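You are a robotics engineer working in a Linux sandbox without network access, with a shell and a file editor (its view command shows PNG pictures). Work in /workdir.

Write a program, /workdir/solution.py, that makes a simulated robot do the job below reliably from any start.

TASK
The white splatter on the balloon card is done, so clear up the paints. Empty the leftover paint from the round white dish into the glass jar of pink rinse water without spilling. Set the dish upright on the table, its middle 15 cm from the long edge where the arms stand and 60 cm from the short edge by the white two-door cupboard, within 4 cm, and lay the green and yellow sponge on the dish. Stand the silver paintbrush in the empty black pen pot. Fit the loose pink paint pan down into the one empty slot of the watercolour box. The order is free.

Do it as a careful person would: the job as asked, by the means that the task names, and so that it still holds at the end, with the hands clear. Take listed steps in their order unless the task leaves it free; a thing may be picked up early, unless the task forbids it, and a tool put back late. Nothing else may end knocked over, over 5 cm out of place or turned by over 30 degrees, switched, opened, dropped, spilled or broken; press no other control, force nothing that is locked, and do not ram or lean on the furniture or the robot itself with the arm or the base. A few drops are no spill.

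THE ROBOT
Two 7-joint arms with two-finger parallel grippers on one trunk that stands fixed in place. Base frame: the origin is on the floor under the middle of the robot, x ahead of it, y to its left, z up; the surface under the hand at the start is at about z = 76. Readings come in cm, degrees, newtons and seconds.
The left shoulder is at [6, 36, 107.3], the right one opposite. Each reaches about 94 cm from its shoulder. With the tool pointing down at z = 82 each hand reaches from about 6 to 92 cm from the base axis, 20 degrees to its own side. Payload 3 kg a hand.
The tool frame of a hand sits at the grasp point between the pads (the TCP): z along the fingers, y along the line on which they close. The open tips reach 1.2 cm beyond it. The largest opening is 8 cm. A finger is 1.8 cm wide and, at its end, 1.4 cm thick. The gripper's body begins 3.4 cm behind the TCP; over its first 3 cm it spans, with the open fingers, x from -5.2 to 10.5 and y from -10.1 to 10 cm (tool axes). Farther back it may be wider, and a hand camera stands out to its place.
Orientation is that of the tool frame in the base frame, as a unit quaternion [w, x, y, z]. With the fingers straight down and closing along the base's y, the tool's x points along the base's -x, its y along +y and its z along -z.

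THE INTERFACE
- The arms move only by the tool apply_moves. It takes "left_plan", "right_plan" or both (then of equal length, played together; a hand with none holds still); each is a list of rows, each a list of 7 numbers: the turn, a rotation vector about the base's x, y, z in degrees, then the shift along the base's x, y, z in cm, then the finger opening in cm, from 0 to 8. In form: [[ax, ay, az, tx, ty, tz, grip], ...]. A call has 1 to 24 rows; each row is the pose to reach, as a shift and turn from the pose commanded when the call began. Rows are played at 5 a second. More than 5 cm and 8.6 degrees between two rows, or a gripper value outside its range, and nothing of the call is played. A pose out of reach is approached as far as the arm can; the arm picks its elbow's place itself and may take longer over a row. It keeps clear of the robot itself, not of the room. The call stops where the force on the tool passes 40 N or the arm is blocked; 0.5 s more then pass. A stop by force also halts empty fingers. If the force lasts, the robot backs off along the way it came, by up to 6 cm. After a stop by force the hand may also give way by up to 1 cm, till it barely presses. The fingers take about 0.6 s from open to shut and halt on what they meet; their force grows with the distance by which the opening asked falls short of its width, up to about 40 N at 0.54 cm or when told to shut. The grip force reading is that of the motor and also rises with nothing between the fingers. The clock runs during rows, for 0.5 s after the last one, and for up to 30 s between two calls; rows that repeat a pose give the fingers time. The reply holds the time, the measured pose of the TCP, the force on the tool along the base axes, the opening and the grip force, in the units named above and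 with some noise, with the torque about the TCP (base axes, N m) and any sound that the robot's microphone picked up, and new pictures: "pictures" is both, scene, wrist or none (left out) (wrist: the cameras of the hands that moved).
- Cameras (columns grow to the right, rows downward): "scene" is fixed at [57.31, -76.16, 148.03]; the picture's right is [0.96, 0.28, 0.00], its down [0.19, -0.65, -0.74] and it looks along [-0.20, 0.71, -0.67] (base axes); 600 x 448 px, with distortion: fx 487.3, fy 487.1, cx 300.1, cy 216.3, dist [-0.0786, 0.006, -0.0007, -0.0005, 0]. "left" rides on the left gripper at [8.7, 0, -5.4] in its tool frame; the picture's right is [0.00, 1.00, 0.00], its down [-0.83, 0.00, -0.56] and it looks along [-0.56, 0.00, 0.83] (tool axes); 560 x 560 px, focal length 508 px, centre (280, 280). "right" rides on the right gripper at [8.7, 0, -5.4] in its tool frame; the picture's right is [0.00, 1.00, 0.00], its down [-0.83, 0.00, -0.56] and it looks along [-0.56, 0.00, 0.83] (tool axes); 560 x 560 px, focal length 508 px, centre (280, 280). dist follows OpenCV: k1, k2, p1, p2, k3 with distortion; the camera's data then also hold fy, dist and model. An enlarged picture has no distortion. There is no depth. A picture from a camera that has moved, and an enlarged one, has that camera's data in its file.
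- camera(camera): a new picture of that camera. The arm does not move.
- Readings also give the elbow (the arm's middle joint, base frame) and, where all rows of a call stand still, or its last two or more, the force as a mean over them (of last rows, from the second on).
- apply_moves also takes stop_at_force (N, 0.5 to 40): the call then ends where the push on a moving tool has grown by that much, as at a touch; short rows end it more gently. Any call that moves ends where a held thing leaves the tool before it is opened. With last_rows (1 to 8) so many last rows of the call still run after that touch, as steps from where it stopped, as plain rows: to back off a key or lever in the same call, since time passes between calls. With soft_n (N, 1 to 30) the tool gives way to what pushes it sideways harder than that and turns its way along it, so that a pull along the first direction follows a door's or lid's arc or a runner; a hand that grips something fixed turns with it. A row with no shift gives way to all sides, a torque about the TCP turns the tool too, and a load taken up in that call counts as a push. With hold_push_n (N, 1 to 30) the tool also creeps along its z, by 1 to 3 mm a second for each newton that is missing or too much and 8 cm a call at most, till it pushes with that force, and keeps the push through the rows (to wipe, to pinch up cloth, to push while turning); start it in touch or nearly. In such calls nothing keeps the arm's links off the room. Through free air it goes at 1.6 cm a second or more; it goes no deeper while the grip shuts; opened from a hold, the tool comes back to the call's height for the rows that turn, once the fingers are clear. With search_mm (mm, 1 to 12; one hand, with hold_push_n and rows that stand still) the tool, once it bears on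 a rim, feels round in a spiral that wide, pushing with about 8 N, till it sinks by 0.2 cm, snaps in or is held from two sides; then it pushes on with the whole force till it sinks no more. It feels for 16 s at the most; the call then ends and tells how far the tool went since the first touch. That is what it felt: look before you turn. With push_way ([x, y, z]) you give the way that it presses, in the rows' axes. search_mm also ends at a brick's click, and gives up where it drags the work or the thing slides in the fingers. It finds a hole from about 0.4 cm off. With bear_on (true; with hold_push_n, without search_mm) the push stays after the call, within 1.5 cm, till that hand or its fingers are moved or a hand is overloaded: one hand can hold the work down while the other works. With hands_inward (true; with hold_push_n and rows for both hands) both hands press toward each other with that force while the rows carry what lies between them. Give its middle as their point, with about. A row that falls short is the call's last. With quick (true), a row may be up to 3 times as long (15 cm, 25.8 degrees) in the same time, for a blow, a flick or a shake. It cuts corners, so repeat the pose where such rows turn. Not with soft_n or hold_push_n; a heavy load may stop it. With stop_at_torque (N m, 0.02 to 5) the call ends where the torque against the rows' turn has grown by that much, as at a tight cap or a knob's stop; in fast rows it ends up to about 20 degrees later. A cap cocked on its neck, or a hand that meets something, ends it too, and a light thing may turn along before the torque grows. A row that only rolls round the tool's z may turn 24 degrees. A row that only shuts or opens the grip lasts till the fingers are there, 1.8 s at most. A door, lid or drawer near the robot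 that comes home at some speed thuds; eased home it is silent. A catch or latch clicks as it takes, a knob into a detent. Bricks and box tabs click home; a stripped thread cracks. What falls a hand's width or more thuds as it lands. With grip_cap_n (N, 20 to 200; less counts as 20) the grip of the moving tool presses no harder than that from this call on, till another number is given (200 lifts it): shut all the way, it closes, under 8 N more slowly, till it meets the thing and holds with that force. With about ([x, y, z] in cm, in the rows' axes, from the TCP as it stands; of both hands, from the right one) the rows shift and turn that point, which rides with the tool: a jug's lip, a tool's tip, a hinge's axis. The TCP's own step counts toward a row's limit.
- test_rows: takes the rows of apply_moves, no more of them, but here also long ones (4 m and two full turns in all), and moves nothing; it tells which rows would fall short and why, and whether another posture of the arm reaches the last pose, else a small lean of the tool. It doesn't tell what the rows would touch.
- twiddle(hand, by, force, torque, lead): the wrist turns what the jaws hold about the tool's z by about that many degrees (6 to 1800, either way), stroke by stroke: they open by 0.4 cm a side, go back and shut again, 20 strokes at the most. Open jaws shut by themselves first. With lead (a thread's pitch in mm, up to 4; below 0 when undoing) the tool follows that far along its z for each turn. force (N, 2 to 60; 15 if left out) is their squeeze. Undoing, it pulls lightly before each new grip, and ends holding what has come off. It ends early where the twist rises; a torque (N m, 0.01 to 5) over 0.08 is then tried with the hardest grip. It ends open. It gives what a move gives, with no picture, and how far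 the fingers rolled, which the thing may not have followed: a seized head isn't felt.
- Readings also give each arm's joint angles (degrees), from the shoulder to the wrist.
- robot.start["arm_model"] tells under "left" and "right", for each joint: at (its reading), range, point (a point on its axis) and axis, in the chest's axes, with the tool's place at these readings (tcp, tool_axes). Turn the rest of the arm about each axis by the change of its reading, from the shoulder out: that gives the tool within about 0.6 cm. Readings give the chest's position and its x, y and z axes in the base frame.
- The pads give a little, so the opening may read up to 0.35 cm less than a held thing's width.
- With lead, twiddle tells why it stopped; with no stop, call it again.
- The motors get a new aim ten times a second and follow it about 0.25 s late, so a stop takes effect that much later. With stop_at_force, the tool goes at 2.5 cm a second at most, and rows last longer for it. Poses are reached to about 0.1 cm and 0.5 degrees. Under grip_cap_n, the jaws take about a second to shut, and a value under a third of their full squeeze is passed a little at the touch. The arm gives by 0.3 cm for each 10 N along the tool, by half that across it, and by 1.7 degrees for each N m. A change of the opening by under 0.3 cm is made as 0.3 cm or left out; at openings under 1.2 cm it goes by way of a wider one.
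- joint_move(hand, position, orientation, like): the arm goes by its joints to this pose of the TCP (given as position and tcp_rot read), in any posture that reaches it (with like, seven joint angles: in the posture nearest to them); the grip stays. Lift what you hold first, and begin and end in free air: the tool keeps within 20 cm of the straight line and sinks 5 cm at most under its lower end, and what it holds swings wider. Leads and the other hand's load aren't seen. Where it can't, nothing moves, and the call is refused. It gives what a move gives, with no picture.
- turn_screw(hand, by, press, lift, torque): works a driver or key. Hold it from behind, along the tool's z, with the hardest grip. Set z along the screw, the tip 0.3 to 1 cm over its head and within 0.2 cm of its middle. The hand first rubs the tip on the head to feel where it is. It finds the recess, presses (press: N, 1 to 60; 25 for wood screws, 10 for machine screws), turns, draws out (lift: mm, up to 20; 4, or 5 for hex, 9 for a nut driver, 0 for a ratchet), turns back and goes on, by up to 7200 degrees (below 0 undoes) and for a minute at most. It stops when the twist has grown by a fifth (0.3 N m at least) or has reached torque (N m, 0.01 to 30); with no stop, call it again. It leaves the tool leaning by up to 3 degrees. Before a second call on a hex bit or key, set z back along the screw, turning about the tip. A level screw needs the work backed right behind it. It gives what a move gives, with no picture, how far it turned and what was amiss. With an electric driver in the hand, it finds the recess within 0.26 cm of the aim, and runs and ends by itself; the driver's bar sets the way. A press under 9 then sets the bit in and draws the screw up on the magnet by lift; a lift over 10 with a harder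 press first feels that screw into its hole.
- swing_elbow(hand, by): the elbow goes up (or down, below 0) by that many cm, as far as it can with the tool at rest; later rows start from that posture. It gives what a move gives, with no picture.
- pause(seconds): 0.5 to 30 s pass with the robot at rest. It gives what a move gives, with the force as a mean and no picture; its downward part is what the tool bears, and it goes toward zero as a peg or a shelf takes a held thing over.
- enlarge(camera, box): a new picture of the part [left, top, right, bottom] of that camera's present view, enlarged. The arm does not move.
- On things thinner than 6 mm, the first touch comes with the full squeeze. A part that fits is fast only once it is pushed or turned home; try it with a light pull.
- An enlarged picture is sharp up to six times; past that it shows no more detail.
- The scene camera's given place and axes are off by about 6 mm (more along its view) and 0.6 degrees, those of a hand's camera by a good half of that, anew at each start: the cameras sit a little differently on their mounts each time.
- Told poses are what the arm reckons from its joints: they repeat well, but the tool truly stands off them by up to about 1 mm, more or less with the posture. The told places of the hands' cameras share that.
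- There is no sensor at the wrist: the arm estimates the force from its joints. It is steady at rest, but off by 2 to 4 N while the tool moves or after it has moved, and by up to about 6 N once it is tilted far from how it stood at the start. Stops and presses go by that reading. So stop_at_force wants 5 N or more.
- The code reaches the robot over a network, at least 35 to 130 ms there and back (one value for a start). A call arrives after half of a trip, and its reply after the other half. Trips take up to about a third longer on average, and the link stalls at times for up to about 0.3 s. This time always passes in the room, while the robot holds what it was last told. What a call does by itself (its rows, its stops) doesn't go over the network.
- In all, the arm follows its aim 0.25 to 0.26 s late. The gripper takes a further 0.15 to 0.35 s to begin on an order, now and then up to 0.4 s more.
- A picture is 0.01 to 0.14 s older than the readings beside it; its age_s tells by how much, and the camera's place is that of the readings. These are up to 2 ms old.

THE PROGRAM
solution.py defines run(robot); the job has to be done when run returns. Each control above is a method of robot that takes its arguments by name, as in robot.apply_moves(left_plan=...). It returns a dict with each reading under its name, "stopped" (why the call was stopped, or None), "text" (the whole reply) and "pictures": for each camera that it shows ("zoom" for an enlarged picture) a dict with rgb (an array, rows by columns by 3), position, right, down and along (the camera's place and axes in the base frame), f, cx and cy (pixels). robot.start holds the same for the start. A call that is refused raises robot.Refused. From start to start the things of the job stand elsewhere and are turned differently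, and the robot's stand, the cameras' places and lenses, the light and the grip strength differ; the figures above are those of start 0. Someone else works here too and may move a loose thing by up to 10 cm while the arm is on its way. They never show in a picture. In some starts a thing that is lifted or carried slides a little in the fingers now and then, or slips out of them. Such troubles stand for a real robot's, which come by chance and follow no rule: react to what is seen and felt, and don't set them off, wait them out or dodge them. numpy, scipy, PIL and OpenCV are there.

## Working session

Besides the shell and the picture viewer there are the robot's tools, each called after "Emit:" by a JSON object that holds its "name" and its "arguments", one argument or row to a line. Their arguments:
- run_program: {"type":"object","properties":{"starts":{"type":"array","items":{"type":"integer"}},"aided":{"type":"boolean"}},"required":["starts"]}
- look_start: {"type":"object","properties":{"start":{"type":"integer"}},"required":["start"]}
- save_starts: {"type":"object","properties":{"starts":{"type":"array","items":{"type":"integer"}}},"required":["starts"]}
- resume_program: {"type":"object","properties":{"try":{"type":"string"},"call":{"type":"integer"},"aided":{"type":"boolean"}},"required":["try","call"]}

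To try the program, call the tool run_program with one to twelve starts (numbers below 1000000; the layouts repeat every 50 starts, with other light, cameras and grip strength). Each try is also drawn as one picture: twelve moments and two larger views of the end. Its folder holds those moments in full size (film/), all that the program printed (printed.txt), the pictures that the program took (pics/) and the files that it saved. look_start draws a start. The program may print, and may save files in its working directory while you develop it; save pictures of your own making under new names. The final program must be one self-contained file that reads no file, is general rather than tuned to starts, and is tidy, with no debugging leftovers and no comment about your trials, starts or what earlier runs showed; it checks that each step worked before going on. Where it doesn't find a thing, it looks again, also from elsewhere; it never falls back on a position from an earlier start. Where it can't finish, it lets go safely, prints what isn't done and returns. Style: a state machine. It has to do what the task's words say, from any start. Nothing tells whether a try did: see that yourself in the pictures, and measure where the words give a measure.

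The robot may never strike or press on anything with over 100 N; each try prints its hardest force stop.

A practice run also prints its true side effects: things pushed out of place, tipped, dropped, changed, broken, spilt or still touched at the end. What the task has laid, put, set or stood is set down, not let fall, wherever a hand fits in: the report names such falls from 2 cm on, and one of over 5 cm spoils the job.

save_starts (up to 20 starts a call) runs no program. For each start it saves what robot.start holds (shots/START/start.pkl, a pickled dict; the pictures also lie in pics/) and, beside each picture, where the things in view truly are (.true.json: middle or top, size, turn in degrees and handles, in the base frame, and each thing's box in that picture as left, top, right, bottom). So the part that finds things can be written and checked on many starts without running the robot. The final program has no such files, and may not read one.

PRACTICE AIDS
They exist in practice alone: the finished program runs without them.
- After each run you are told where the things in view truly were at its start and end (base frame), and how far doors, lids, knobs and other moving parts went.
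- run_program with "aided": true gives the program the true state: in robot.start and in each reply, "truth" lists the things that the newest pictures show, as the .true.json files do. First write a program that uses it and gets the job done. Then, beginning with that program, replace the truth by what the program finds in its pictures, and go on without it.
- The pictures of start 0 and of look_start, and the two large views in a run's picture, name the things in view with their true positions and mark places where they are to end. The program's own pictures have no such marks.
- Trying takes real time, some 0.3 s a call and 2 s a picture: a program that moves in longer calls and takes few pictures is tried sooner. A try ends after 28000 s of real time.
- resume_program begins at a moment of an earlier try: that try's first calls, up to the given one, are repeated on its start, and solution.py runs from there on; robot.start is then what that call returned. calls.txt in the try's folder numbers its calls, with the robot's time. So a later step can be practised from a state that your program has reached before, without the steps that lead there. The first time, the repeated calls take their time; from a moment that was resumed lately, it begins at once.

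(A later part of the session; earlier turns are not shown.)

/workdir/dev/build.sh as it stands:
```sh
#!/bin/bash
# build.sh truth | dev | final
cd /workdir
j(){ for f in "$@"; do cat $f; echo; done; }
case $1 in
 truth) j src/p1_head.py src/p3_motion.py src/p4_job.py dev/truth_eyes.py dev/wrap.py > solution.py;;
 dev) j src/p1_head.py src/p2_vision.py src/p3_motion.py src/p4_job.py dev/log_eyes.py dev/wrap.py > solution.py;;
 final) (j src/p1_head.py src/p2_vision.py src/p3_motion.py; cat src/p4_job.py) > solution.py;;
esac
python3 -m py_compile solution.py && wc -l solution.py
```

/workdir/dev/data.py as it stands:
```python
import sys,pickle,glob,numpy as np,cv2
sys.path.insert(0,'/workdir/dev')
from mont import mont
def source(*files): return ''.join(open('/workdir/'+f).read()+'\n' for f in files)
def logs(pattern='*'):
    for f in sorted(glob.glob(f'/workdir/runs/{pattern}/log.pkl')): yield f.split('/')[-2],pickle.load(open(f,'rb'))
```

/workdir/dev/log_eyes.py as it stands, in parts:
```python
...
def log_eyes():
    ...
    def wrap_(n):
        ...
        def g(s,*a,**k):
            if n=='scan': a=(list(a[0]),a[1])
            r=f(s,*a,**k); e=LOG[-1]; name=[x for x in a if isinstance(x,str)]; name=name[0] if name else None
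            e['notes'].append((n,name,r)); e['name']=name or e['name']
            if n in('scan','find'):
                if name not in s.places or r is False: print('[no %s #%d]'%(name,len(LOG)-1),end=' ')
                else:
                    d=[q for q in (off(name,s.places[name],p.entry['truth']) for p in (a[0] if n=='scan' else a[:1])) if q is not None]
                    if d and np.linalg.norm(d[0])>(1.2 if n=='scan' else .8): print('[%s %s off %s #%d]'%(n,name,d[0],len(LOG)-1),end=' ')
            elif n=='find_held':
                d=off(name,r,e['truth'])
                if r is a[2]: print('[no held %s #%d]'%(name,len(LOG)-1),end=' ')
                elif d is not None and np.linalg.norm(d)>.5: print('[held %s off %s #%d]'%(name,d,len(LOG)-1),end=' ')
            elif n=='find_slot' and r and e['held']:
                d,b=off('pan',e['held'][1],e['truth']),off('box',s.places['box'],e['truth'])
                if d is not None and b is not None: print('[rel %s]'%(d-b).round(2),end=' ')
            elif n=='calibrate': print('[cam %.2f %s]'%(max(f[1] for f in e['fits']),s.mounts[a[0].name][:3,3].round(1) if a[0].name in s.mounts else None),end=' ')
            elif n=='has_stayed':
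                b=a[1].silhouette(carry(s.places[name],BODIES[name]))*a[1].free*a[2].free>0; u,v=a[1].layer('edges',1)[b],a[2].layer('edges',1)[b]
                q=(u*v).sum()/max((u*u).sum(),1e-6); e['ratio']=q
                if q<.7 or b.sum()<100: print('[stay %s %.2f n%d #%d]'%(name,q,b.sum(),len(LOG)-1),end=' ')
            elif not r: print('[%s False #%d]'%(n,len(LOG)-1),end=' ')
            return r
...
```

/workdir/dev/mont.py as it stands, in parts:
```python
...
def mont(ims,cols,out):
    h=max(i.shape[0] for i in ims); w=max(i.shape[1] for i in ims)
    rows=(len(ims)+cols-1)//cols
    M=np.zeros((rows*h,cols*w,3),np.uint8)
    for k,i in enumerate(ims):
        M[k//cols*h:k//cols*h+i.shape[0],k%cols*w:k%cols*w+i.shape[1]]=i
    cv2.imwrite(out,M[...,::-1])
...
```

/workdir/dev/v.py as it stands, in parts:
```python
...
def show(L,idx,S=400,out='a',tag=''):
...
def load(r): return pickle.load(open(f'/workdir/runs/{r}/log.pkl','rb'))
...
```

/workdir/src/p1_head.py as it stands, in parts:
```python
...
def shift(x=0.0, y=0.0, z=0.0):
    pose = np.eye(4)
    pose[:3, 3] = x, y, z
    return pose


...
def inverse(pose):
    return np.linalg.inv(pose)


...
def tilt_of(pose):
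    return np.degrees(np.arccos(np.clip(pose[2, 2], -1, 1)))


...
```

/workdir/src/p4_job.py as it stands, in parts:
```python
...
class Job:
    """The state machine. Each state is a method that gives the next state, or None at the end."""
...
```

Emit:
{"name": "resume_program", "arguments": {
  "try": "035_start33",
  "call": 85,
  "aided": true
}}

```text
start 33: the program ran to its end; ended at 415 s after 152 calls; force stops 0; side effects: none; picture: runs/044_start33/film.png
truly, at the start (base frame, cm): rose paint pan middle [32.8, -30.5, 76.6], turned 177.0 degrees; slot of the rose pan in the watercolour box top [78.6, -5.0, 76.8], turned -60.0 degrees; mixing dish middle [32.1, -15.2, 77.4], turned 109.0 degrees; rinsing jar middle [31.5, 31.9, 81.0], turned 58.0 degrees; craft table top [67.0, -20.0, 76.0], turned -90.0 degrees; round paintbrush middle [67.6, -20.1, 77.7], turned 90.0 degrees; pen pot top [75.8, 26.2, 76.4], turned -3.0 degrees; sponge middle [45.7, -26.3, 77.6]; ochre paint pan middle [56.7, 7.8, 77.3], turned -60.0 degrees; cobalt paint pan middle [60.4, 9.9, 77.3], turned -60.0 degrees
truly, at the end (base frame, cm): rose paint pan middle [78.0, -4.3, 77.4], turned -59.0 degrees; slot of the rose pan in the watercolour box top [78.1, -4.5, 76.8], turned -60.0 degrees; mixing dish middle [32.1, -15.2, 77.4], turned 109.0 degrees; rinsing jar middle [31.5, 31.9, 81.0], turned 58.0 degrees; craft table top [67.0, -20.0, 76.0], turned -90.0 degrees; round paintbrush middle [67.5, -20.1, 77.7], turned 91.0 degrees; pen pot top [75.8, 26.2, 76.4], turned -3.0 degrees; sponge middle [45.7, -26.3, 77.6]; sky blue paint pan middle [74.5, -6.6, 77.4], turned -59.0 degrees; purple paint pan middle [70.8, -8.8, 77.4], turned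 -60.0 degrees; mint paint pan middle [71.7, -1.9, 77.4], turned -60.0 degrees; indigo paint pan middle [68.0, -4.1, 77.4], turned -59.0 degrees; leaf green paint pan middle [75.2, 0.4, 77.4], turned -60.0 degrees; white paint pan middle [67.2, -10.9, 77.4], turned -59.0 degrees; black paint pan middle [64.4, -6.2, 77.4], turned -60.0 degrees; teal paint pan middle [68.9, 2.8, 77.4], turned -60.0 degrees
truly, parts that move: chalk drawer slides from 0 (shut) to 105 (open) mm: 0 at the start, 0 to 0 on the way, 0 at the end
[cam 1.12 [-0.3  0.3 -0.2]] [cam 1.17 [ 0.2  0.2 -0.1]] @33:take_pan @33:press_pan [press 0.12] [press 1.07] [press 0.10] [press 1.07] [press 0.08] [press 1.06] @58:free_pan [no held pan #9] pan: the pan does not go down into its slot
@65:recover putting the pan back: the pan cannot be set down there in this grip
@76:take_pan [no held pan #14] @93:fit_pan [rel [ 0.01  0.11 -0.01]] [no held pan #20] [rim 0.35 tip 0.86 pan -0.05 tilt 0.5] @107:fit_pan [no held pan #21] [rel [0.05 0.1  0.03]] [no held pan #24] [rim 0.04 tip 0.46 pan -0.34 tilt 5.6] @121:fit_pan [rel [ 0.03  0.19 -0.1 ]] [no held pan #30] [no held pan #32] [rim 0.19 tip 0.17 pan -0.69 tilt 0.1] @139:press_pan [press -0.05] [press -0.03] Not done: empty the dish into the jar
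Not done: set the dish at its place
Not done: lay the sponge on the dish
Not done: stand the brush in the pot
calls 152 wall 181 cpu 30
```

```bash
cd /workdir/dev && export OMP_NUM_THREADS=1 && python3 - <<'E'
from v import *
L=load('044_start33')
for i,e in enumerate(L):
    if e['mode']=='find_held':
        t=[t for t in e['truth'] if t['name'].startswith('rose')][0]; c=inverse(e['tool'])@np.append(t['centre'],1)
        print(i,e['call'],'true in tool',c[:3],'tilt',t['tilt'],'z',t['centre'][2],'expected',(inverse(e['tool'])@e['held'][1]@shift(z=.55))[:3,3],[(round(f[1],2),(inverse(e['tool'])@f[2]@shift(z=.55))[:3,3],round(tilt_of(f[2]))) for f in e['fits']])
show(L,[14,15,18,20,24,26,30,32],400)
E
```

```text
9 65 true in tool [-0.33 -0.06  1.64] tilt 22 z 80.9 expected [-0.35 -0.    1.46] [(1.81, array([-0.49, -0.18,  1.09]), 0), (1.82, array([-0.56, -0.2 ,  1.11]), 2)]
10 69 true in tool [-0.42 -0.05  1.6 ] tilt 22 z 83.9 expected [-0.35  0.    1.46] [(1.85, array([-0.94, -0.04,  1.53]), 0), (3.27, array([-0.3 , -0.05,  1.61]), 22)]
14 93 true in tool [-0.49 -0.08  1.47] tilt 0 z 79.5 expected [-0.35  0.    1.46] [(3.25, array([-0.39, -0.03,  1.42]), 0), (3.26, array([-0.4 , -0.03,  1.42]), 0)]
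15 96 true in tool [-0.5  -0.03  1.58] tilt 3 z 83.9 expected [-0.35 -0.    1.46] [(3.17, array([-0.42, -0.04,  1.62]), 0), (3.19, array([-0.45, -0.04,  1.63]), 1)]
18 100 true in tool [-0.66 -0.04  1.75] tilt 7 z 79.5 expected [-0.42 -0.04  1.62] [(2.37, array([-0.52, -0.04,  1.8 ]), 0), (2.37, array([-0.55, -0.04,  1.81]), 1)]
20 106 true in tool [-0.59 -0.03  1.81] tilt 1 z 78.4 expected [-0.52 -0.04  1.8 ] [(2.61, array([-0.53, -0.07,  1.79]), 0), (2.69, array([-0.49, -0.07,  1.81]), 3)]
21 110 true in tool [-0.57 -0.04  1.78] tilt 1 z 84.0 expected [-0.52 -0.04  1.8 ] [(3.18, array([-0.54, -0.05,  1.76]), 0), (3.18, array([-0.52, -0.05,  1.75]), 1)]
24 114 true in tool [-0.53 -0.09  1.75] tilt 1 z 79.8 expected [-0.52 -0.04  1.8 ] [(2.64, array([-0.53, -0.04,  1.82]), 0), (2.72, array([-0.49, -0.05,  1.82]), 2)]
26 120 true in tool [-0.43 -0.11  1.65] tilt 13 z 78.2 expected [-0.52 -0.04  1.8 ] [(2.48, array([-0.86, -0.01,  1.77]), 0), (2.67, array([-0.57, -0.05,  1.61]), 6)]
27 124 true in tool [-0.44 -0.07  1.72] tilt 7 z 84.0 expected [-0.57 -0.05  1.61] [(2.5, array([-1.47, -0.38,  2.46]), 0), (3.09, array([-0.42, -0.06,  1.71]), 8)]
30 128 true in tool [-0.42 -0.07  1.67] tilt 0 z 79.6 expected [-0.42 -0.06  1.71] [(2.69, array([-0.42, -0.02,  1.71]), 0), (2.69, array([-0.41, -0.02,  1.7 ]), 1)]
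32 135 true in tool [-0.48 -0.05  1.72] tilt 0 z 77.7 expected [-0.42 -0.06  1.71] [(2.84, array([-0.42, -0.04,  1.7 ]), 0), (2.85, array([-0.4 , -0.04,  1.69]), 0)]
```

View /workdir/view/a.png

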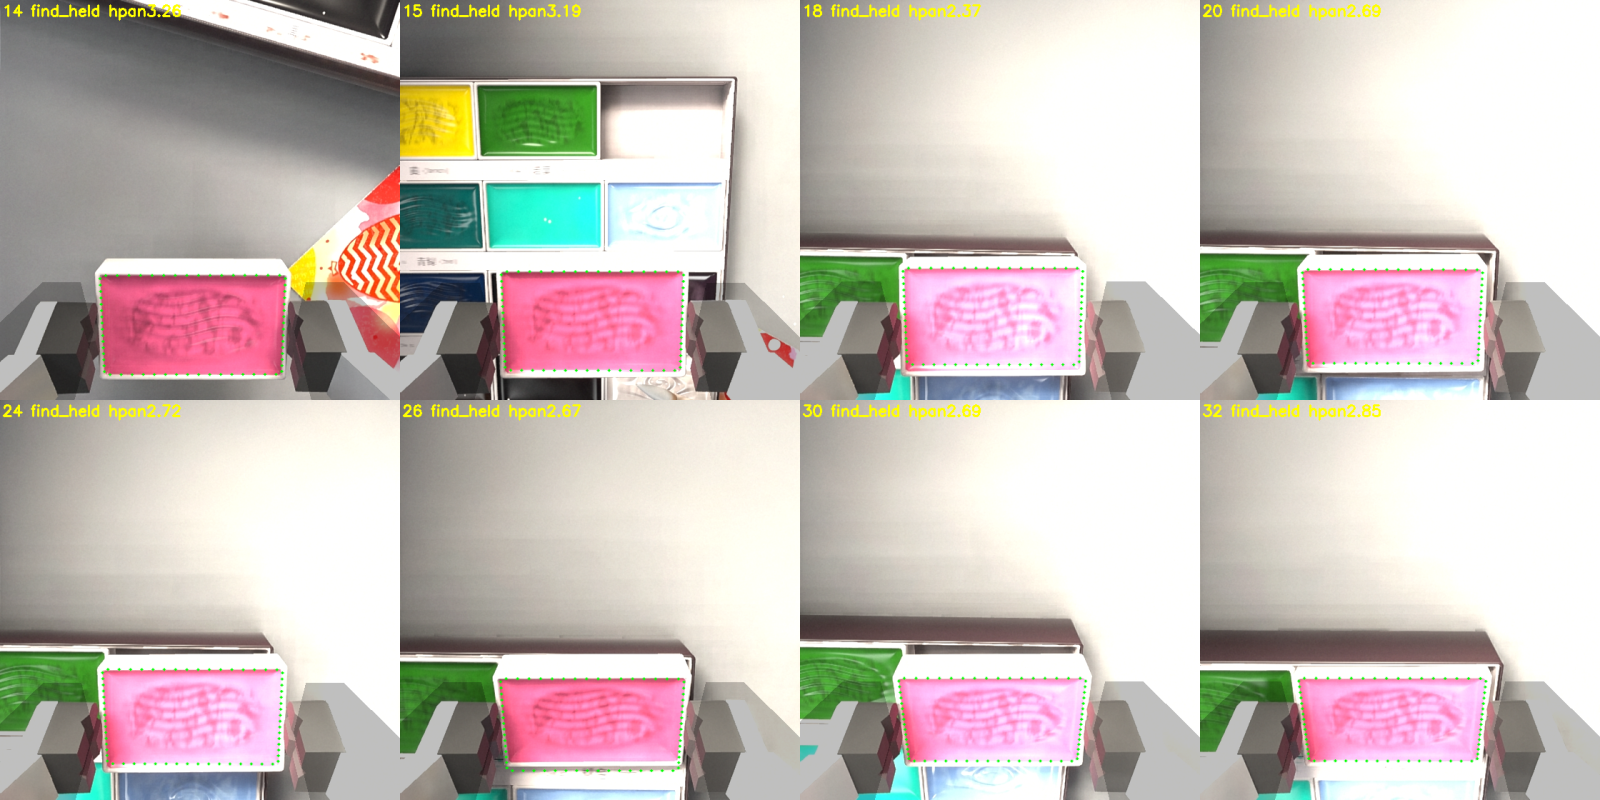

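```bash
cd /workdir && sed -i "/print('\[rim/d; /print('\[slid/d" src/p4_job.py && grep -n "print(" src/*.py && grep -n "def insert_pan" -A26 src/p4_job.py && cat >> dev/wrap.py <<'E'
_insert=Job.insert_pan
def insert(s):
    r=_insert(s)
    if not r: print('[insert failed]',end=' ')
    return r
Job.insert_pan=insert
E
sed -i "s/if r is a\[2\]: print('\[no held %s #%d\]'%(name,len(LOG)-1),end=' ')/if max(f[1] for f in e['fits'])<(2.2 if name=='pan' else .45): print('[no held %s #%d]'%(name,len(LOG)-1),end=' ')/" dev/log_eyes.py && bash dev/build.sh dev; rm -rf runs/044*/pics runs/035*/pics
```

```text
src/p4_job.py:131:                print(f"{self.chore}: {setback}")
src/p4_job.py:135:                print("Not done:", words)
src/p4_job.py:320:            print(f"inspect: the {chore} is not where it was put")
src/p4_job.py:468:        print(f"{self.chore}: the {target} may have been moved")
src/p4_job.py:560:                print(f"{self.chore}: the {name} is not where it was seen")
src/p4_job.py:666:                print(f"putting the {name} back: {setback}")
691:    def insert_pan(self):
692-        """Dip one corner of the pan into the slot, slide it to one wall and the next, and level it going down."""
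693-        def at(x, y, z, tilt=0.0):
694-            return slot @ shift(x, y, z) @ turn(Y, -7 * tilt) @ turn(X, -4.2 * tilt) @ self.grip
695-
696-        slot = self.places["box"]
697-        self.carry([at(0.25, -0.25, 1.2)])
698-        self.check_hold()
699-        if not self.eyes.slot_has_stayed(self.view()):
700-            return False
701-        out = 0.2 + 0.1 * min(self.count("insert"), 3)
702-        self.arm.move([at(out, -out, 0.8, 1)], step=0.4, swivel=2)
703-        self.arm.follow([at(out, -out, -0.6, 1)], step=0.08, stop_at_force=5)
704-        rim, home = self.held_pose()[2, 3] - slot[2, 3], out - 0.08
705-        path = [at(out, -out, rim + 0.07, 1), at(-home, -out, rim + 0.05, 1), at(-home, home, rim + 0.03, 1)]
706-        path += [at(ease - home, home - ease, rim - depth) for ease, depth in ((0.04, 0.22), (0.1, 0.42), (0.1, 0.9))]
707-        self.arm.follow(path, step=0.06, swivel=1, stop_at_force=8)
708-        self.check_hold()
709-        fingers_down = lowest_fingertip(self.arm.pose, 0) < TABLE_Z + BOX_HEIGHT + 0.3
710-        sunk = slot[2, 3] + rim - self.held_pose()[2, 3]
711-        seated = fingers_down and sunk > 0.25 and tilt_of(self.held_pose()) < 5
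712-        self.arm.move([raised(self.arm.pose, 0.1 if seated else 1.5)], step=0.3)
713-        return seated
714-
715-    def reach_over_box(self, opening, *spots):
716-        """Get ready to touch these spots, and measure the box anew; gives the tool's pose on a spot."""
717-        tools = {lean: fingertips(lean) for lean in (25, 30, 19, 34, 12)}
1864 solution.py
```

Emit:
{"name": "run_program", "arguments": {
  "starts": [80,81,82,83,84,85,86,87,88,139,207,208],
  "aided": true
}}

```text
start 80: the program ran to its end; ended at 405 s after 234 calls; force stops 0; side effects: none; picture: runs/045_start80/film.png
truly, at the start (base frame, cm): rose paint pan middle [57.8, -36.4, 76.6], turned -60.0 degrees; slot of the rose pan in the watercolour box top [73.5, -10.0, 76.8], turned -60.0 degrees; mixing dish middle [27.1, -1.7, 77.4], turned 60.0 degrees; rinsing jar middle [27.7, 14.3, 81.0], turned -39.0 degrees; craft table top [62.0, -25.0, 76.0], turned -90.0 degrees; round paintbrush middle [62.6, -25.2, 77.7], turned 90.0 degrees; pen pot top [62.6, 18.5, 76.4], turned -82.0 degrees; sponge middle [26.3, -24.4, 77.6]; balloon card middle [59.6, -23.8, 76.0], turned -90.0 degrees; white paint pan middle [62.6, -16.3, 77.4], turned -60.0 degrees; black paint pan middle [59.8, -11.5, 77.4], turned -60.0 degrees; pen pot middle [62.6, 18.5, 80.9], turned -82.0 degrees; purple paint pan middle [66.2, -14.2, 77.4], turned -60.0 degrees; indigo paint pan middle [63.5, -9.4, 77.4], turned -60.0 degrees; sepia paint pan middle [57.1, -6.7, 77.4], turned -60.0 degrees
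truly, at the end (base frame, cm): rose paint pan middle [73.3, -10.1, 77.4], turned 119.0 degrees; slot of the rose pan in the watercolour box top [73.3, -10.2, 76.8], turned -61.0 degrees; mixing dish middle [33.3, 0.0, 77.4], turned 57.0 degrees; rinsing jar middle [27.7, 14.3, 81.0], turned -39.0 degrees; craft table top [62.0, -25.0, 76.0], turned -90.0 degrees; round paintbrush middle [62.2, 21.0, 85.3], turned 99.0 degrees; pen pot top [62.6, 18.4, 76.4], turned -82.0 degrees; sponge middle [33.4, 0.2, 80.4]; happy birthday stamp middle [52.5, -72.0, 77.4], turned -86.0 degrees
[cam 1.13 [ 0.1 -0.1  0.9]] [cam 1.11 [ 0.  -0.  -0.5]] @31:take_pan [no pan #9] pan: the pan is not where it was seen
@61:fit_pan [rel [-0.01 -0.09 -0.09]] @79:press_pan [press -0.01] [press -0.03] @92:take_dish @111:pour @133:set_dish @147:take_sponge @158:lay_sponge @174:take_brush [find brush off [-0.06  0.85  0.03] #48] @193:stand_brush @209:inspect @228:park calls 234 wall 542 cpu 46

start 81: the program ran to its end; ended at 384 s after 217 calls; force stops 0; side effects: none; picture: runs/045_start81/film.png
truly, at the start (base frame, cm): rose paint pan middle [46.0, -41.6, 76.6], turned -171.0 degrees; slot of the rose pan in the watercolour box top [73.6, -10.0, 76.8], turned -60.0 degrees; mixing dish middle [40.2, -6.6, 77.4], turned -171.0 degrees; rinsing jar middle [30.8, 11.9, 81.0], turned 69.0 degrees; craft table top [62.0, -25.0, 76.0], turned -90.0 degrees; round paintbrush middle [62.6, -25.1, 77.7], turned 90.0 degrees; pen pot top [58.2, 19.6, 76.4], turned -41.0 degrees; sponge middle [34.9, -25.1, 77.6]; pen pot middle [58.2, 19.6, 80.9], turned -41.0 degrees; olive paint pan middle [59.0, 7.0, 77.3], turned -60.0 degrees; crimson paint pan middle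 [62.7, 9.1, 77.3], turned -60.0 degrees; cobalt paint pan middle [55.4, 4.9, 77.3], turned -60.0 degrees; pine paint pan middle [61.7, 2.2, 77.4], turned -60.0 degrees; ochre paint pan middle [51.7, 2.8, 77.3], turned -60.0 degrees; orange paint pan middle [65.4, 4.3, 77.3], turned -60.0 degrees; violet paint pan middle [58.1, 0.1, 77.4], turned -60.0 degrees
truly, at the end (base frame, cm): rose paint pan middle [73.3, -10.1, 77.4], turned -61.0 degrees; slot of the rose pan in the watercolour box top [73.3, -10.1, 76.8], turned -61.0 degrees; mixing dish middle [33.3, 0.0, 77.4], turned 129.0 degrees; rinsing jar middle [30.8, 11.9, 81.0], turned 69.0 degrees; craft table top [62.0, -25.0, 76.0], turned -90.0 degrees; round paintbrush middle [57.7, 22.0, 85.3], turned 103.0 degrees; pen pot top [58.2, 19.5, 76.4], turned -41.0 degrees; sponge middle [33.5, -0.2, 80.4]; happy birthday stamp middle [52.5, -72.0, 77.4], turned -86.0 degrees
[cam 1.15 [-0.   0.3  0.4]] [cam 1.14 [0.1 0.2 0.2]] @31:take_pan @43:fit_pan [rel [-0.07 -0.09 -0.03]] @61:press_pan [press -0.05] [press -0.08] @74:take_dish @86:pour [stay jar 0.67 n6108 #27] [stay jar 0.57 n6075 #28] @109:set_dish @123:take_sponge @141:lay_sponge @158:take_brush [find brush off [0.04 0.81 0.07] #45] @178:stand_brush @194:inspect @211:park calls 217 wall 426 cpu 44

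start 82: the program ran to its end; ended at 407 s after 221 calls; force stops 0; side effects: none; picture: runs/045_start82/film.png
truly, at the start (base frame, cm): rose paint pan middle [42.0, -37.0, 76.6], turned 76.0 degrees; slot of the rose pan in the watercolour box top [73.6, -10.0, 76.8], turned -60.0 degrees; mixing dish middle [25.1, -7.7, 77.4], turned -14.0 degrees; rinsing jar middle [33.7, 32.9, 81.0], turned 44.0 degrees; craft table top [62.0, -25.0, 76.0], turned -90.0 degrees; round paintbrush middle [62.6, -25.1, 77.7], turned 90.0 degrees; pen pot top [24.7, 20.1, 76.4], turned 83.0 degrees; sponge middle [36.8, -23.6, 77.6]; crimson paint pan middle [62.7, 9.1, 77.3], turned -60.0 degrees; olive paint pan middle [59.0, 7.0, 77.3], turned -60.0 degrees; cobalt paint pan middle [55.4, 4.9, 77.3], turned -60.0 degrees; orange paint pan middle [65.4, 4.3, 77.3], turned -60.0 degrees; ochre paint pan middle [51.7, 2.8, 77.3], turned -60.0 degrees; pine paint pan middle [61.7, 2.2, 77.4], turned -60.0 degrees; violet paint pan middle [58.1, 0.1, 77.4], turned -60.0 degrees; clean water jar middle [80.0, 25.0, 80.2], turned -90.0 degrees
truly, at the end (base frame, cm): rose paint pan middle [73.4, -9.9, 77.4], turned -60.0 degrees; slot of the rose pan in the watercolour box top [73.4, -10.0, 76.8], turned -61.0 degrees; mixing dish middle [32.9, 0.0, 77.4], turned -16.0 degrees; rinsing jar middle [33.7, 32.9, 81.0], turned 44.0 degrees; craft table top [62.0, -25.0, 76.0], turned -90.0 degrees; round paintbrush middle [22.6, 21.7, 85.3], turned 142.0 degrees; pen pot top [24.7, 20.1, 76.4], turned 83.0 degrees; sponge middle [32.7, 0.2, 80.4]; happy birthday stamp middle [52.5, -72.0, 77.4], turned -86.0 degrees
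truly, parts that move: water mister trigger turns from 0 (shut) to 20 (open) degrees: -0 at the start, -0 to -0 on the way, -0 at the end
[cam 1.10 [ 0.1 -0.1 -0.8]] [cam 1.11 [-0.3 -0.3  0.2]] @32:take_pan @45:fit_pan [rel [-0.01  0.03 -0.01]] @64:press_pan [press -0.01] [press -0.03] @77:take_dish @95:pour @119:set_dish @134:take_sponge @145:lay_sponge @161:take_brush @181:stand_brush @197:inspect @214:park calls 221 wall 451 cpu 45

start 83: the program ran to its end; ended at 367 s after 214 calls; force stops 0; side effects: none; picture: runs/045_start83/film.png
truly, at the start (base frame, cm): rose paint pan middle [32.8, -30.5, 76.6], turned 177.0 degrees; slot of the rose pan in the watercolour box top [78.6, -5.0, 76.8], turned -60.0 degrees; mixing dish middle [32.1, -15.2, 77.4], turned 109.0 degrees; rinsing jar middle [31.5, 31.9, 81.0], turned 58.0 degrees; craft table top [67.0, -20.0, 76.0], turned -90.0 degrees; round paintbrush middle [67.6, -20.2, 77.7], turned 90.0 degrees; sponge middle [45.7, -26.3, 77.6]; pen pot middle [75.8, 26.2, 80.9], turned -3.0 degrees; crimson paint pan middle [67.7, 14.0, 77.3], turned -60.0 degrees; olive paint pan middle [64.0, 12.0, 77.3], turned -60.0 degrees; cobalt paint pan middle [60.4, 9.9, 77.3], turned -60.0 degrees; balloon card middle [64.6, -18.8, 76.0], turned -90.0 degrees; orange paint pan middle [70.4, 9.3, 77.3], turned -60.0 degrees; pine paint pan middle [66.7, 7.2, 77.4], turned -60.0 degrees; ochre paint pan middle [56.7, 7.8, 77.3], turned -60.0 degrees; violet paint pan middle [63.1, 5.1, 77.4], turned -60.0 degrees
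truly, at the end (base frame, cm): rose paint pan middle [78.4, -4.8, 77.4], turned -60.0 degrees; slot of the rose pan in the watercolour box top [78.4, -5.0, 76.8], turned -60.0 degrees; mixing dish middle [37.8, 4.9, 77.4], turned 67.0 degrees; rinsing jar middle [31.5, 31.9, 81.0], turned 58.0 degrees; craft table top [67.0, -20.0, 76.0], turned -90.0 degrees; round paintbrush middle [75.1, 28.7, 85.3], turned 100.0 degrees; pen pot top [75.8, 26.2, 76.4], turned -3.0 degrees; sponge middle [37.6, 5.1, 80.4]
truly, parts that move: water mister trigger turns from 0 (shut) to 20 (open) degrees: -0 at the start, -0 to -0 on the way, -0 at the end
[cam 1.13 [-0.3  0.4 -0.3]] [cam 1.19 [0.  0.2 0.2]] @33:take_pan @45:fit_pan [rel [ 0.    0.09 -0.03]] @63:press_pan [press -0.08] [press -0.08] @76:take_dish @94:pour @118:set_dish @132:take_sponge @143:lay_sponge @160:take_brush @172:stand_brush @188:inspect @209:park calls 214 wall 421 cpu 43

start 84: the program ran to its end; ended at 384 s after 221 calls; force stops 0; side effects: none; picture: runs/045_start84/film.png
truly, at the start (base frame, cm): rose paint pan middle [58.0, -24.8, 76.6], turned 116.0 degrees; slot of the rose pan in the watercolour box top [78.6, 0.0, 76.8], turned -60.0 degrees; mixing dish middle [44.6, -12.6, 77.4], turned -9.0 degrees; rinsing jar middle [45.1, 40.6, 81.0], turned -133.0 degrees; craft table top [67.0, -15.0, 76.0], turned -90.0 degrees; round paintbrush middle [67.6, -15.1, 77.7], turned 90.0 degrees; pen pot top [32.6, 21.7, 76.4], turned 90.0 degrees; sponge middle [33.6, -20.1, 77.6]; cobalt paint pan middle [60.4, 14.9, 77.3], turned -60.0 degrees; ochre paint pan middle [56.7, 12.8, 77.3], turned -60.0 degrees; olive paint pan middle [64.0, 17.0, 77.3], turned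 -60.0 degrees; crimson paint pan middle [67.7, 19.1, 77.3], turned -60.0 degrees; violet paint pan middle [63.1, 10.1, 77.4], turned -60.0 degrees; rust paint pan middle [59.4, 8.0, 77.4], turned -60.0 degrees; pine paint pan middle [66.7, 12.2, 77.4], turned -60.0 degrees; orange paint pan middle [70.4, 14.3, 77.3], turned -60.0 degrees
truly, at the end (base frame, cm): rose paint pan middle [78.4, 0.0, 77.4], turned -61.0 degrees; slot of the rose pan in the watercolour box top [78.4, 0.0, 76.8], turned -61.0 degrees; mixing dish middle [37.7, 9.7, 77.4], turned -48.0 degrees; rinsing jar middle [45.1, 40.6, 81.0], turned -133.0 degrees; craft table top [67.0, -15.0, 76.0], turned -90.0 degrees; round paintbrush middle [32.2, 24.3, 85.3], turned 100.0 degrees; pen pot top [32.6, 21.7, 76.4], turned 90.0 degrees; sponge middle [37.8, 9.8, 80.4]
truly, parts that move: chalk drawer slides from 0 (shut) to 105 (open) mm: 0 at the start, 0 to 0 on the way, 0 at the end; tags drawer slides from 0 (shut) to 105 (open) mm: 0 at the start, 0 to 0 on the way, 0 at the end; stamp press lid turns from 0 (shut) to 178 (open) degrees: -0.2 at the start, -0.2 to -0.2 on the way, -0.2 at the end
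[cam 1.08 [ 0.1 -0.3 -0.4]] [cam 1.11 [ 0.2 -0.1 -0.1]] @33:take_pan pan: the pan is not where it was seen
@53:fit_pan [rel [-0.07 -0.08  0.02]] @71:press_pan [press 0.00] [press -0.03] @84:take_dish @103:pour @128:set_dish @143:take_sponge @154:lay_sponge [stay dish 0.62 n398 #44] @170:take_brush @182:stand_brush @198:inspect @216:park calls 221 wall 533 cpu 47

start 85: the program ran to its end; ended at 418 s after 229 calls; force stops 0; side effects: none; picture: runs/045_start85/film.png
truly, at the start (base frame, cm): rose paint pan middle [46.4, -35.6, 76.6], turned -117.0 degrees; slot of the rose pan in the watercolour box top [73.5, -10.0, 76.8], turned -60.0 degrees; mixing dish middle [41.0, -18.7, 77.4], turned -157.0 degrees; rinsing jar middle [25.5, 13.8, 81.0], turned -39.0 degrees; craft table top [62.0, -25.0, 76.0], turned -90.0 degrees; round paintbrush middle [62.6, -25.2, 77.7], turned 90.0 degrees; pen pot top [61.8, 21.9, 76.4], turned 101.0 degrees; sponge middle [25.3, -22.8, 77.6]; pen pot middle [61.8, 21.9, 80.9], turned 101.0 degrees; crimson paint pan middle [62.7, 9.0, 77.3], turned -60.0 degrees; olive paint pan middle [59.0, 7.0, 77.3], turned -60.0 degrees; orange paint pan middle [65.4, 4.3, 77.3], turned -60.0 degrees; pine paint pan middle [61.7, 2.2, 77.4], turned -60.0 degrees; cobalt paint pan middle [55.4, 4.9, 77.3], turned -60.0 degrees; clean water jar middle [80.0, 25.0, 80.2], turned -90.0 degrees; lemon paint pan middle [68.1, -0.5, 77.4], turned -60.0 degrees
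truly, at the end (base frame, cm): rose paint pan middle [73.4, -10.0, 77.4], turned 119.0 degrees; slot of the rose pan in the watercolour box top [73.4, -10.1, 76.8], turned -61.0 degrees; mixing dish middle [34.2, 0.0, 77.4], turned -156.0 degrees; rinsing jar middle [25.5, 13.8, 81.0], turned -39.0 degrees; craft table top [62.0, -25.0, 76.0], turned -90.0 degrees; round paintbrush middle [61.3, 24.5, 85.2], turned 101.0 degrees; pen pot top [61.8, 21.9, 76.4], turned 101.0 degrees; sponge middle [34.2, 0.2, 80.4]; happy birthday stamp middle [52.5, -72.0, 77.4], turned -86.0 degrees
[cam 1.11 [ 0.3 -0.2  0.6]] [cam 1.16 [ 0.1 -0.1 -0.2]] @35:take_pan @48:fit_pan [rel [ 0.1  -0.01 -0.01]] @67:press_pan [press 0.03] [press 0.01] @80:take_dish @94:pour @118:set_dish @132:take_sponge @151:lay_sponge @167:take_brush @188:stand_brush @204:inspect @222:park calls 229 wall 528 cpu 44

start 86: the program ran to its end; ended at 360 s after 210 calls; force stops 0; side effects: none; picture: runs/045_start86/film.png
truly, at the start (base frame, cm): rose paint pan middle [50.3, -33.2, 76.6], turned -160.0 degrees; slot of the rose pan in the watercolour box top [73.6, -5.0, 76.8], turned -60.0 degrees; mixing dish middle [30.5, -10.2, 77.4], turned -33.0 degrees; rinsing jar middle [26.3, 29.1, 81.0], turned -17.0 degrees; craft table top [62.0, -20.0, 76.0], turned -90.0 degrees; round paintbrush middle [62.6, -20.2, 77.7], turned 90.0 degrees; pen pot top [39.4, 36.4, 76.4], turned -6.0 degrees; sponge middle [24.4, -25.6, 77.6]; crimson paint pan middle [62.7, 14.0, 77.3], turned -60.0 degrees; orange paint pan middle [65.4, 9.3, 77.3], turned -60.0 degrees; olive paint pan middle [59.0, 12.0, 77.3], turned -60.0 degrees; pine paint pan middle [61.7, 7.2, 77.4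], turned -60.0 degrees; cobalt paint pan middle [55.4, 9.9, 77.3], turned -60.0 degrees; lemon paint pan middle [68.1, 4.5, 77.4], turned -60.0 degrees; violet paint pan middle [58.1, 5.1, 77.4], turned -60.0 degrees; teal paint pan middle [64.5, 2.4, 77.4], turned -60.0 degrees
truly, at the end (base frame, cm): rose paint pan middle [73.3, -5.0, 77.4], turned -60.0 degrees; slot of the rose pan in the watercolour box top [73.4, -5.1, 76.8], turned -61.0 degrees; mixing dish middle [33.0, 5.4, 77.4], turned -73.0 degrees; rinsing jar middle [26.3, 29.1, 81.0], turned -17.0 degrees; craft table top [62.0, -20.0, 76.0], turned -90.0 degrees; round paintbrush middle [38.3, 38.8, 85.3], turned 119.0 degrees; pen pot top [39.4, 36.4, 76.4], turned -6.0 degrees; sponge middle [33.1, 5.3, 80.4]
truly, parts that move: water mister trigger turns from 0 (shut) to 20 (open) degrees: -0 at the start, -0 to -0 on the way, -0 at the end
[cam 1.08 [-0.1  0.2 -0.4]] [cam 1.12 [-0.2  0.2  0.3]] @33:take_pan @45:fit_pan [rel [-0.03 -0.03  0.  ]] @63:press_pan [press 0.01] [press -0.06] @76:take_dish @90:pour @114:set_dish @129:take_sponge @147:lay_sponge @164:take_brush @176:stand_brush @192:inspect @204:park calls 210 wall 414 cpu 44

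start 87: the program ran to its end; ended at 414 s after 236 calls; force stops 0; side effects: none; picture: runs/045_start87/film.png
truly, at the start (base frame, cm): rose paint pan middle [39.8, 1.5, 76.6], turned -112.0 degrees; slot of the rose pan in the watercolour box top [73.6, 0.0, 76.8], turned -60.0 degrees; mixing dish middle [23.1, -7.2, 77.4], turned -121.0 degrees; rinsing jar middle [30.0, 39.6, 81.0], turned -177.0 degrees; craft table top [62.0, -15.0, 76.0], turned -90.0 degrees; round paintbrush middle [62.6, -15.2, 77.7], turned 90.0 degrees; sponge middle [37.6, -10.3, 77.6]; crimson paint pan middle [62.7, 19.0, 77.3], turned -60.0 degrees; clean water jar middle [80.0, 35.0, 80.2], turned -90.0 degrees; olive paint pan middle [59.0, 17.0, 77.3], turned -60.0 degrees; large wash brush middle [76.3, 56.6, 86.3], turned -74.0 degrees; orange paint pan middle [65.4, 14.3, 77.3], turned -60.0 degrees; cobalt paint pan middle [55.4, 14.9, 77.3], turned -60.0 degrees; pine paint pan middle [61.7, 12.2, 77.4], turned -60.0 degrees; ochre paint pan middle [51.7, 12.8, 77.3], turned -60.0 degrees; violet paint pan middle [58.1, 10.1, 77.4], turned -60.0 degrees
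truly, at the end (base frame, cm): rose paint pan middle [73.4, 0.0, 77.4], turned -61.0 degrees; slot of the rose pan in the watercolour box top [73.4, 0.0, 76.8], turned -60.0 degrees; mixing dish middle [33.2, 9.9, 77.4], turned -83.0 degrees; rinsing jar middle [30.0, 39.6, 81.0], turned -177.0 degrees; craft table top [62.0, -15.0, 76.0], turned -90.0 degrees; round paintbrush middle [34.5, 26.8, 85.3], turned 101.0 degrees; pen pot top [35.1, 24.2, 76.4], turned -98.0 degrees; sponge middle [33.0, 10.0, 80.4]; happy birthday stamp middle [52.5, -62.0, 77.4], turned -86.0 degrees
truly, parts that move: water mister trigger turns from 0 (shut) to 20 (open) degrees: -0 at the start, -0 to -0 on the way, -0 at the end; stamp press lid turns from 0 (shut) to 178 (open) degrees: -0.2 at the start, -0.2 to -0.2 on the way, -0.2 at the end
[cam 1.09 [-0.2  0.1 -0.6]] [cam 1.17 [ 0.1 -0.2 -0.1]] @31:take_pan @45:fit_pan [rel [-0.06  0.01 -0.06]] @62:press_pan [press 0.00] [press -0.02] @75:take_dish @94:pour    stop @96 apply_moves stopped in row 6 (left hand): the held thing left the tool; the commanded pose is now the 
pour: the left arm was stopped: stopped in row 6 (left hand): the held thing left the tool; the commanded pose is now the measured one
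@96:recover @100:take_dish @116:pour @140:set_dish @155:take_sponge @166:lay_sponge @182:take_brush @194:stand_brush @210:inspect @231:park calls 236 wall 499 cpu 51

start 88: the program ran to its end; ended at 432 s after 244 calls; force stops 0; side effects: none; picture: runs/045_start88/film.png
truly, at the start (base frame, cm): rose paint pan middle [44.8, -35.1, 76.6], turned 120.0 degrees; slot of the rose pan in the watercolour box top [83.6, -5.0, 76.8], turned -60.0 degrees; mixing dish middle [39.8, -1.3, 77.4], turned -137.0 degrees; rinsing jar middle [50.2, 32.0, 81.0], turned 97.0 degrees; craft table top [72.0, -20.0, 76.0], turned -90.0 degrees; round paintbrush middle [72.6, -20.2, 77.7], turned 90.0 degrees; pen pot top [74.9, 28.1, 76.4], turned 7.0 degrees; sponge middle [46.0, -24.1, 77.6]
truly, at the end (base frame, cm): rose paint pan middle [83.4, -5.0, 77.4], turned -61.0 degrees; slot of the rose pan in the watercolour box top [83.4, -5.1, 76.8], turned -61.0 degrees; mixing dish middle [43.1, 4.5, 77.4], turned -140.0 degrees; rinsing jar middle [50.2, 32.0, 81.0], turned 97.0 degrees; craft table top [72.0, -20.0, 76.0], turned -90.0 degrees; round paintbrush middle [75.1, 25.5, 85.2], turned -84.0 degrees; pen pot top [74.9, 28.1, 76.4], turned 7.0 degrees; sponge middle [42.9, 4.4, 80.4]
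truly, parts that move: stamp press lid turns from 0 (shut) to 178 (open) degrees: -0.2 at the start, -0.2 to -0.2 on the way, -0.2 at the end; water mister trigger turns from 0 (shut) to 20 (open) degrees: -0 at the start, -0 to -0 on the way, -0 at the end
[cam 1.17 [-0.1  0.3 -0.6]] [cam 1.15 [ 0.  -0.2 -0.3]] @31:take_pan @44:fit_pan [rel [-0.04 -0.14 -0.09]] @62:press_pan [press 0.11] [press 0.06] @75:take_dish @91:pour @114:set_dish @128:take_sponge @146:lay_sponge @163:take_brush @163:relay-brush @185:take_brush @205:stand_brush @222:inspect @240:park calls 244 wall 424 cpu 49

start 139: the program ran to its end; ended at 464 s after 265 calls; force stops 0; side effects: none; picture: runs/045_start139/film.png
truly, at the start (base frame, cm): rose paint pan middle [50.7, -31.5, 76.6], turned 70.0 degrees; slot of the rose pan in the watercolour box top [88.6, 0.0, 76.8], turned -60.0 degrees; mixing dish middle [42.0, 4.0, 77.4], turned 5.0 degrees; rinsing jar middle [38.1, 33.4, 81.0], turned -165.0 degrees; craft table top [77.0, -15.0, 76.0], turned -90.0 degrees; round paintbrush middle [77.6, -15.2, 77.7], turned 90.0 degrees; pen pot top [77.4, 30.2, 76.4], turned 6.0 degrees; sponge middle [39.7, -6.7, 77.6]
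truly, at the end (base frame, cm): rose paint pan middle [87.6, -0.1, 77.4], turned 118.0 degrees; slot of the rose pan in the watercolour box top [87.6, -0.1, 76.8], turned -62.0 degrees; mixing dish middle [47.4, 10.0, 77.4], turned 5.0 degrees; rinsing jar middle [38.1, 33.4, 81.0], turned -165.0 degrees; craft table top [77.0, -15.0, 76.0], turned -90.0 degrees; round paintbrush middle [78.8, 28.1, 85.3], turned -58.0 degrees; pen pot top [77.3, 30.3, 76.4], turned 6.0 degrees; sponge middle [47.4, 10.1, 80.4]
truly, parts that move: water mister trigger turns from 0 (shut) to 20 (open) degrees: -0 at the start, -0 to -0 on the way, -0 at the end
[cam 1.18 [-0.3  0.1 -0. ]] [cam 1.18 [-0.1  0.  -0.1]] @31:take_pan @31:draw_box @46:take_pan @62:fit_pan [rel [ 0.11  0.03 -0.02]] @80:press_pan [press 0.00] [press 0.02] @93:return_box @103:take_dish @122:pour @145:set_dish @159:take_sponge @170:lay_sponge @186:take_brush @186:relay-brush @213:take_brush @232:stand_brush @248:inspect @261:park calls 265 wall 576 cpu 52

start 207: the program ran to its end; ended at 424 s after 243 calls; force stops 0; side effects: spilled 5 ml or g; something was spilt; picture: runs/045_start207/film.png
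truly, at the start (base frame, cm): rose paint pan middle [48.6, -43.2, 76.6], turned 14.0 degrees; slot of the rose pan in the watercolour box top [73.5, -10.0, 76.8], turned -60.0 degrees; mixing dish middle [38.2, -1.9, 77.4], turned 114.0 degrees; rinsing jar middle [25.1, 11.8, 81.0], turned -88.0 degrees; craft table top [62.0, -25.0, 76.0], turned -90.0 degrees; round paintbrush middle [62.6, -25.2, 77.7], turned 90.0 degrees; pen pot top [61.7, 19.7, 76.4], turned 102.0 degrees; sponge middle [41.8, -23.0, 77.6]; pen pot middle [61.7, 19.7, 80.9], turned 102.0 degrees; balloon card middle [59.6, -23.8, 76.0], turned -90.0 degrees; cobalt paint pan middle [55.4, 4.9, 77.3], turned -60.0 degrees; olive paint pan middle [59.0, 7.0, 77.3], turned -60.0 degrees; white paint pan middle [62.6, -16.3, 77.4], turned -60.0 degrees; ochre paint pan middle [51.7, 2.8, 77.3], turned -60.0 degrees; crimson paint pan middle [62.7, 9.0, 77.3], turned -60.0 degrees; black paint pan middle [59.8, -11.5, 77.4], turned -60.0 degrees
truly, at the end (base frame, cm): rose paint pan middle [73.4, -10.0, 77.4], turned 119.0 degrees; slot of the rose pan in the watercolour box top [73.4, -10.0, 76.8], turned -61.0 degrees; mixing dish middle [33.0, -0.1, 77.4], turned 105.0 degrees; rinsing jar middle [25.1, 11.8, 81.0], turned -88.0 degrees; craft table top [62.0, -25.0, 76.0], turned -90.0 degrees; round paintbrush middle [61.1, 22.2, 85.3], turned 100.0 degrees; pen pot top [61.7, 19.6, 76.4], turned 102.0 degrees; sponge middle [33.2, 0.3, 80.4]; happy birthday stamp middle [52.5, -72.0, 77.4], turned -86.0 degrees
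[cam 1.07 [ 0.1 -0.3  0.7]] [cam 1.17 [ 0.1  0.1 -0.6]] @32:take_pan @46:fit_pan [rel [ 0.05  0.04 -0.07]] @64:press_pan [press -0.03] [press -0.02] @77:take_dish @96:pour    stop @98 apply_moves stopped in row 16 (left hand): the held thing left the tool; the commanded pose is now the
pour: the left arm was stopped: stopped in row 16 (left hand): the held thing left the tool; the commanded pose is now the measured one
@98:recover @100:take_dish @116:pour @139:set_dish @153:take_sponge @164:lay_sponge @180:take_brush @198:stand_brush @214:inspect @238:park calls 243 wall 553 cpu 49

start 208: the program ran to its end; ended at 354 s after 210 calls; force stops 0; side effects: none; picture: runs/045_start208/film.png
truly, at the start (base frame, cm): rose paint pan middle [49.4, -28.7, 76.6], turned 5.0 degrees; slot of the rose pan in the watercolour box top [78.6, -5.0, 76.8], turned -60.0 degrees; mixing dish middle [35.8, 0.4, 77.4], turned -128.0 degrees; rinsing jar middle [40.4, 35.8, 81.0], turned 34.0 degrees; craft table top [67.0, -20.0, 76.0], turned -90.0 degrees; round paintbrush middle [67.6, -20.2, 77.7], turned 90.0 degrees; sponge middle [27.9, -17.7, 77.6]; pen pot middle [66.2, 25.4, 80.9], turned -40.0 degrees; balloon card middle [64.6, -18.8, 76.0], turned -90.0 degrees; olive paint pan middle [64.0, 12.0, 77.3], turned -60.0 degrees; crimson paint pan middle [67.7, 14.0, 77.3], turned -60.0 degrees; cobalt paint pan middle [60.4, 9.9, 77.3], turned -60.0 degrees
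truly, at the end (base frame, cm): rose paint pan middle [78.4, -5.0, 77.4], turned 119.0 degrees; slot of the rose pan in the watercolour box top [78.4, -5.1, 76.8], turned -61.0 degrees; mixing dish middle [38.2, 4.4, 77.4], turned -172.0 degrees; rinsing jar middle [40.4, 35.8, 81.0], turned 34.0 degrees; craft table top [67.0, -20.0, 76.0], turned -90.0 degrees; round paintbrush middle [65.5, 27.9, 85.3], turned 103.0 degrees; pen pot top [66.2, 25.4, 76.4], turned -40.0 degrees; sponge middle [38.0, 4.7, 80.4]
[cam 1.11 [ 0.3 -0.1 -0.6]] [cam 1.18 [-0.  -0.   0.3]] @32:take_pan @44:fit_pan [rel [-0.08  0.01  0.  ]] @62:press_pan [press 0.03] [press -0.04] @75:take_dish @93:pour @116:set_dish @131:take_sponge @142:lay_sponge @158:take_brush @170:stand_brush @186:inspect @205:park calls 210 wall 508 cpu 44
```

```bash
cd /workdir/dev && export OMP_NUM_THREADS=1 && python3 - <<'E'
from v import *
ims=[]
for r,c in(('045_start87',96),('045_start207',98)):
    L=load(r); idx=[i for i,e in enumerate(L) if c-4<=e['call']<=c+14]
    for i in idx[:5]:
        e=L[i]; t=[t for t in e['truth'] or [] if t['name'].startswith('mixing')]
        print(r,i,e['call'],e['mode'],e['tool'][:3,3],e['gap'],t and {k:v for k,v in t[0].items() if k in('centre','tilt')})
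    ims+=show(L,idx[:3],400,None)
mont(ims,3,'/workdir/view/a.png')
E
sed -n 92,101p ../runs/045_start207/calls.txt | tr '\n' ';'; sed -n 90,100p ../runs/045_start87/calls.txt | tr '\n' ';'
```

```text
045_start87 21 94 find_held [ 24.63 -11.01  81.55] 0.41 {'centre': [23.2, -7.0, 79.3], 'tilt': 5}
045_start87 22 104 overview [ 23.19 -11.34 116.68] 7.99 {'centre': [23.4, -8.0, 77.4], 'tilt': 0}
045_start87 23 109 look_at [ 30.25 -15.47  91.13] 2.63 {'centre': [23.4, -8.0, 77.4], 'tilt': 0}
045_start207 21 96 find_held [41.87 -3.85 81.53] 0.3 {'centre': [38.4, -1.9, 80.2], 'tilt': 2}
045_start207 22 104 overview [ 40.6   -5.49 116.63] 7.94 {'centre': [44.0, -4.4, 77.4], 'tilt': 0}
045_start207 23 109 look_at [ 46.73 -14.02  91.14] 2.62 {'centre': [44.0, -4.4, 77.4], 'tilt': 0}
045_start207 24 111 look_at [ 45.76 -10.06  82.13] 2.62 {'centre': [44.0, -4.4, 77.4], 'tilt': 0}
92 160.0 s apply_moves;93 162.0 s apply_moves;94 163.1 s pause;95 165.1 s apply_moves;96 165.2 s camera;97 165.8 s test_rows;98 169.3 s apply_moves;99 170.9 s pause;100 172.8 s apply_moves;101 174.4 s joint_move;90 158.1 s apply_moves;91 160.1 s apply_moves;92 161.1 s pause;93 163.1 s apply_moves;94 163.2 s camera;95 163.8 s test_rows;96 165.3 s apply_moves;97 166.9 s pause;98 168.8 s apply_moves;99 170.6 s apply_moves;100 172.5 s apply_moves;
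```

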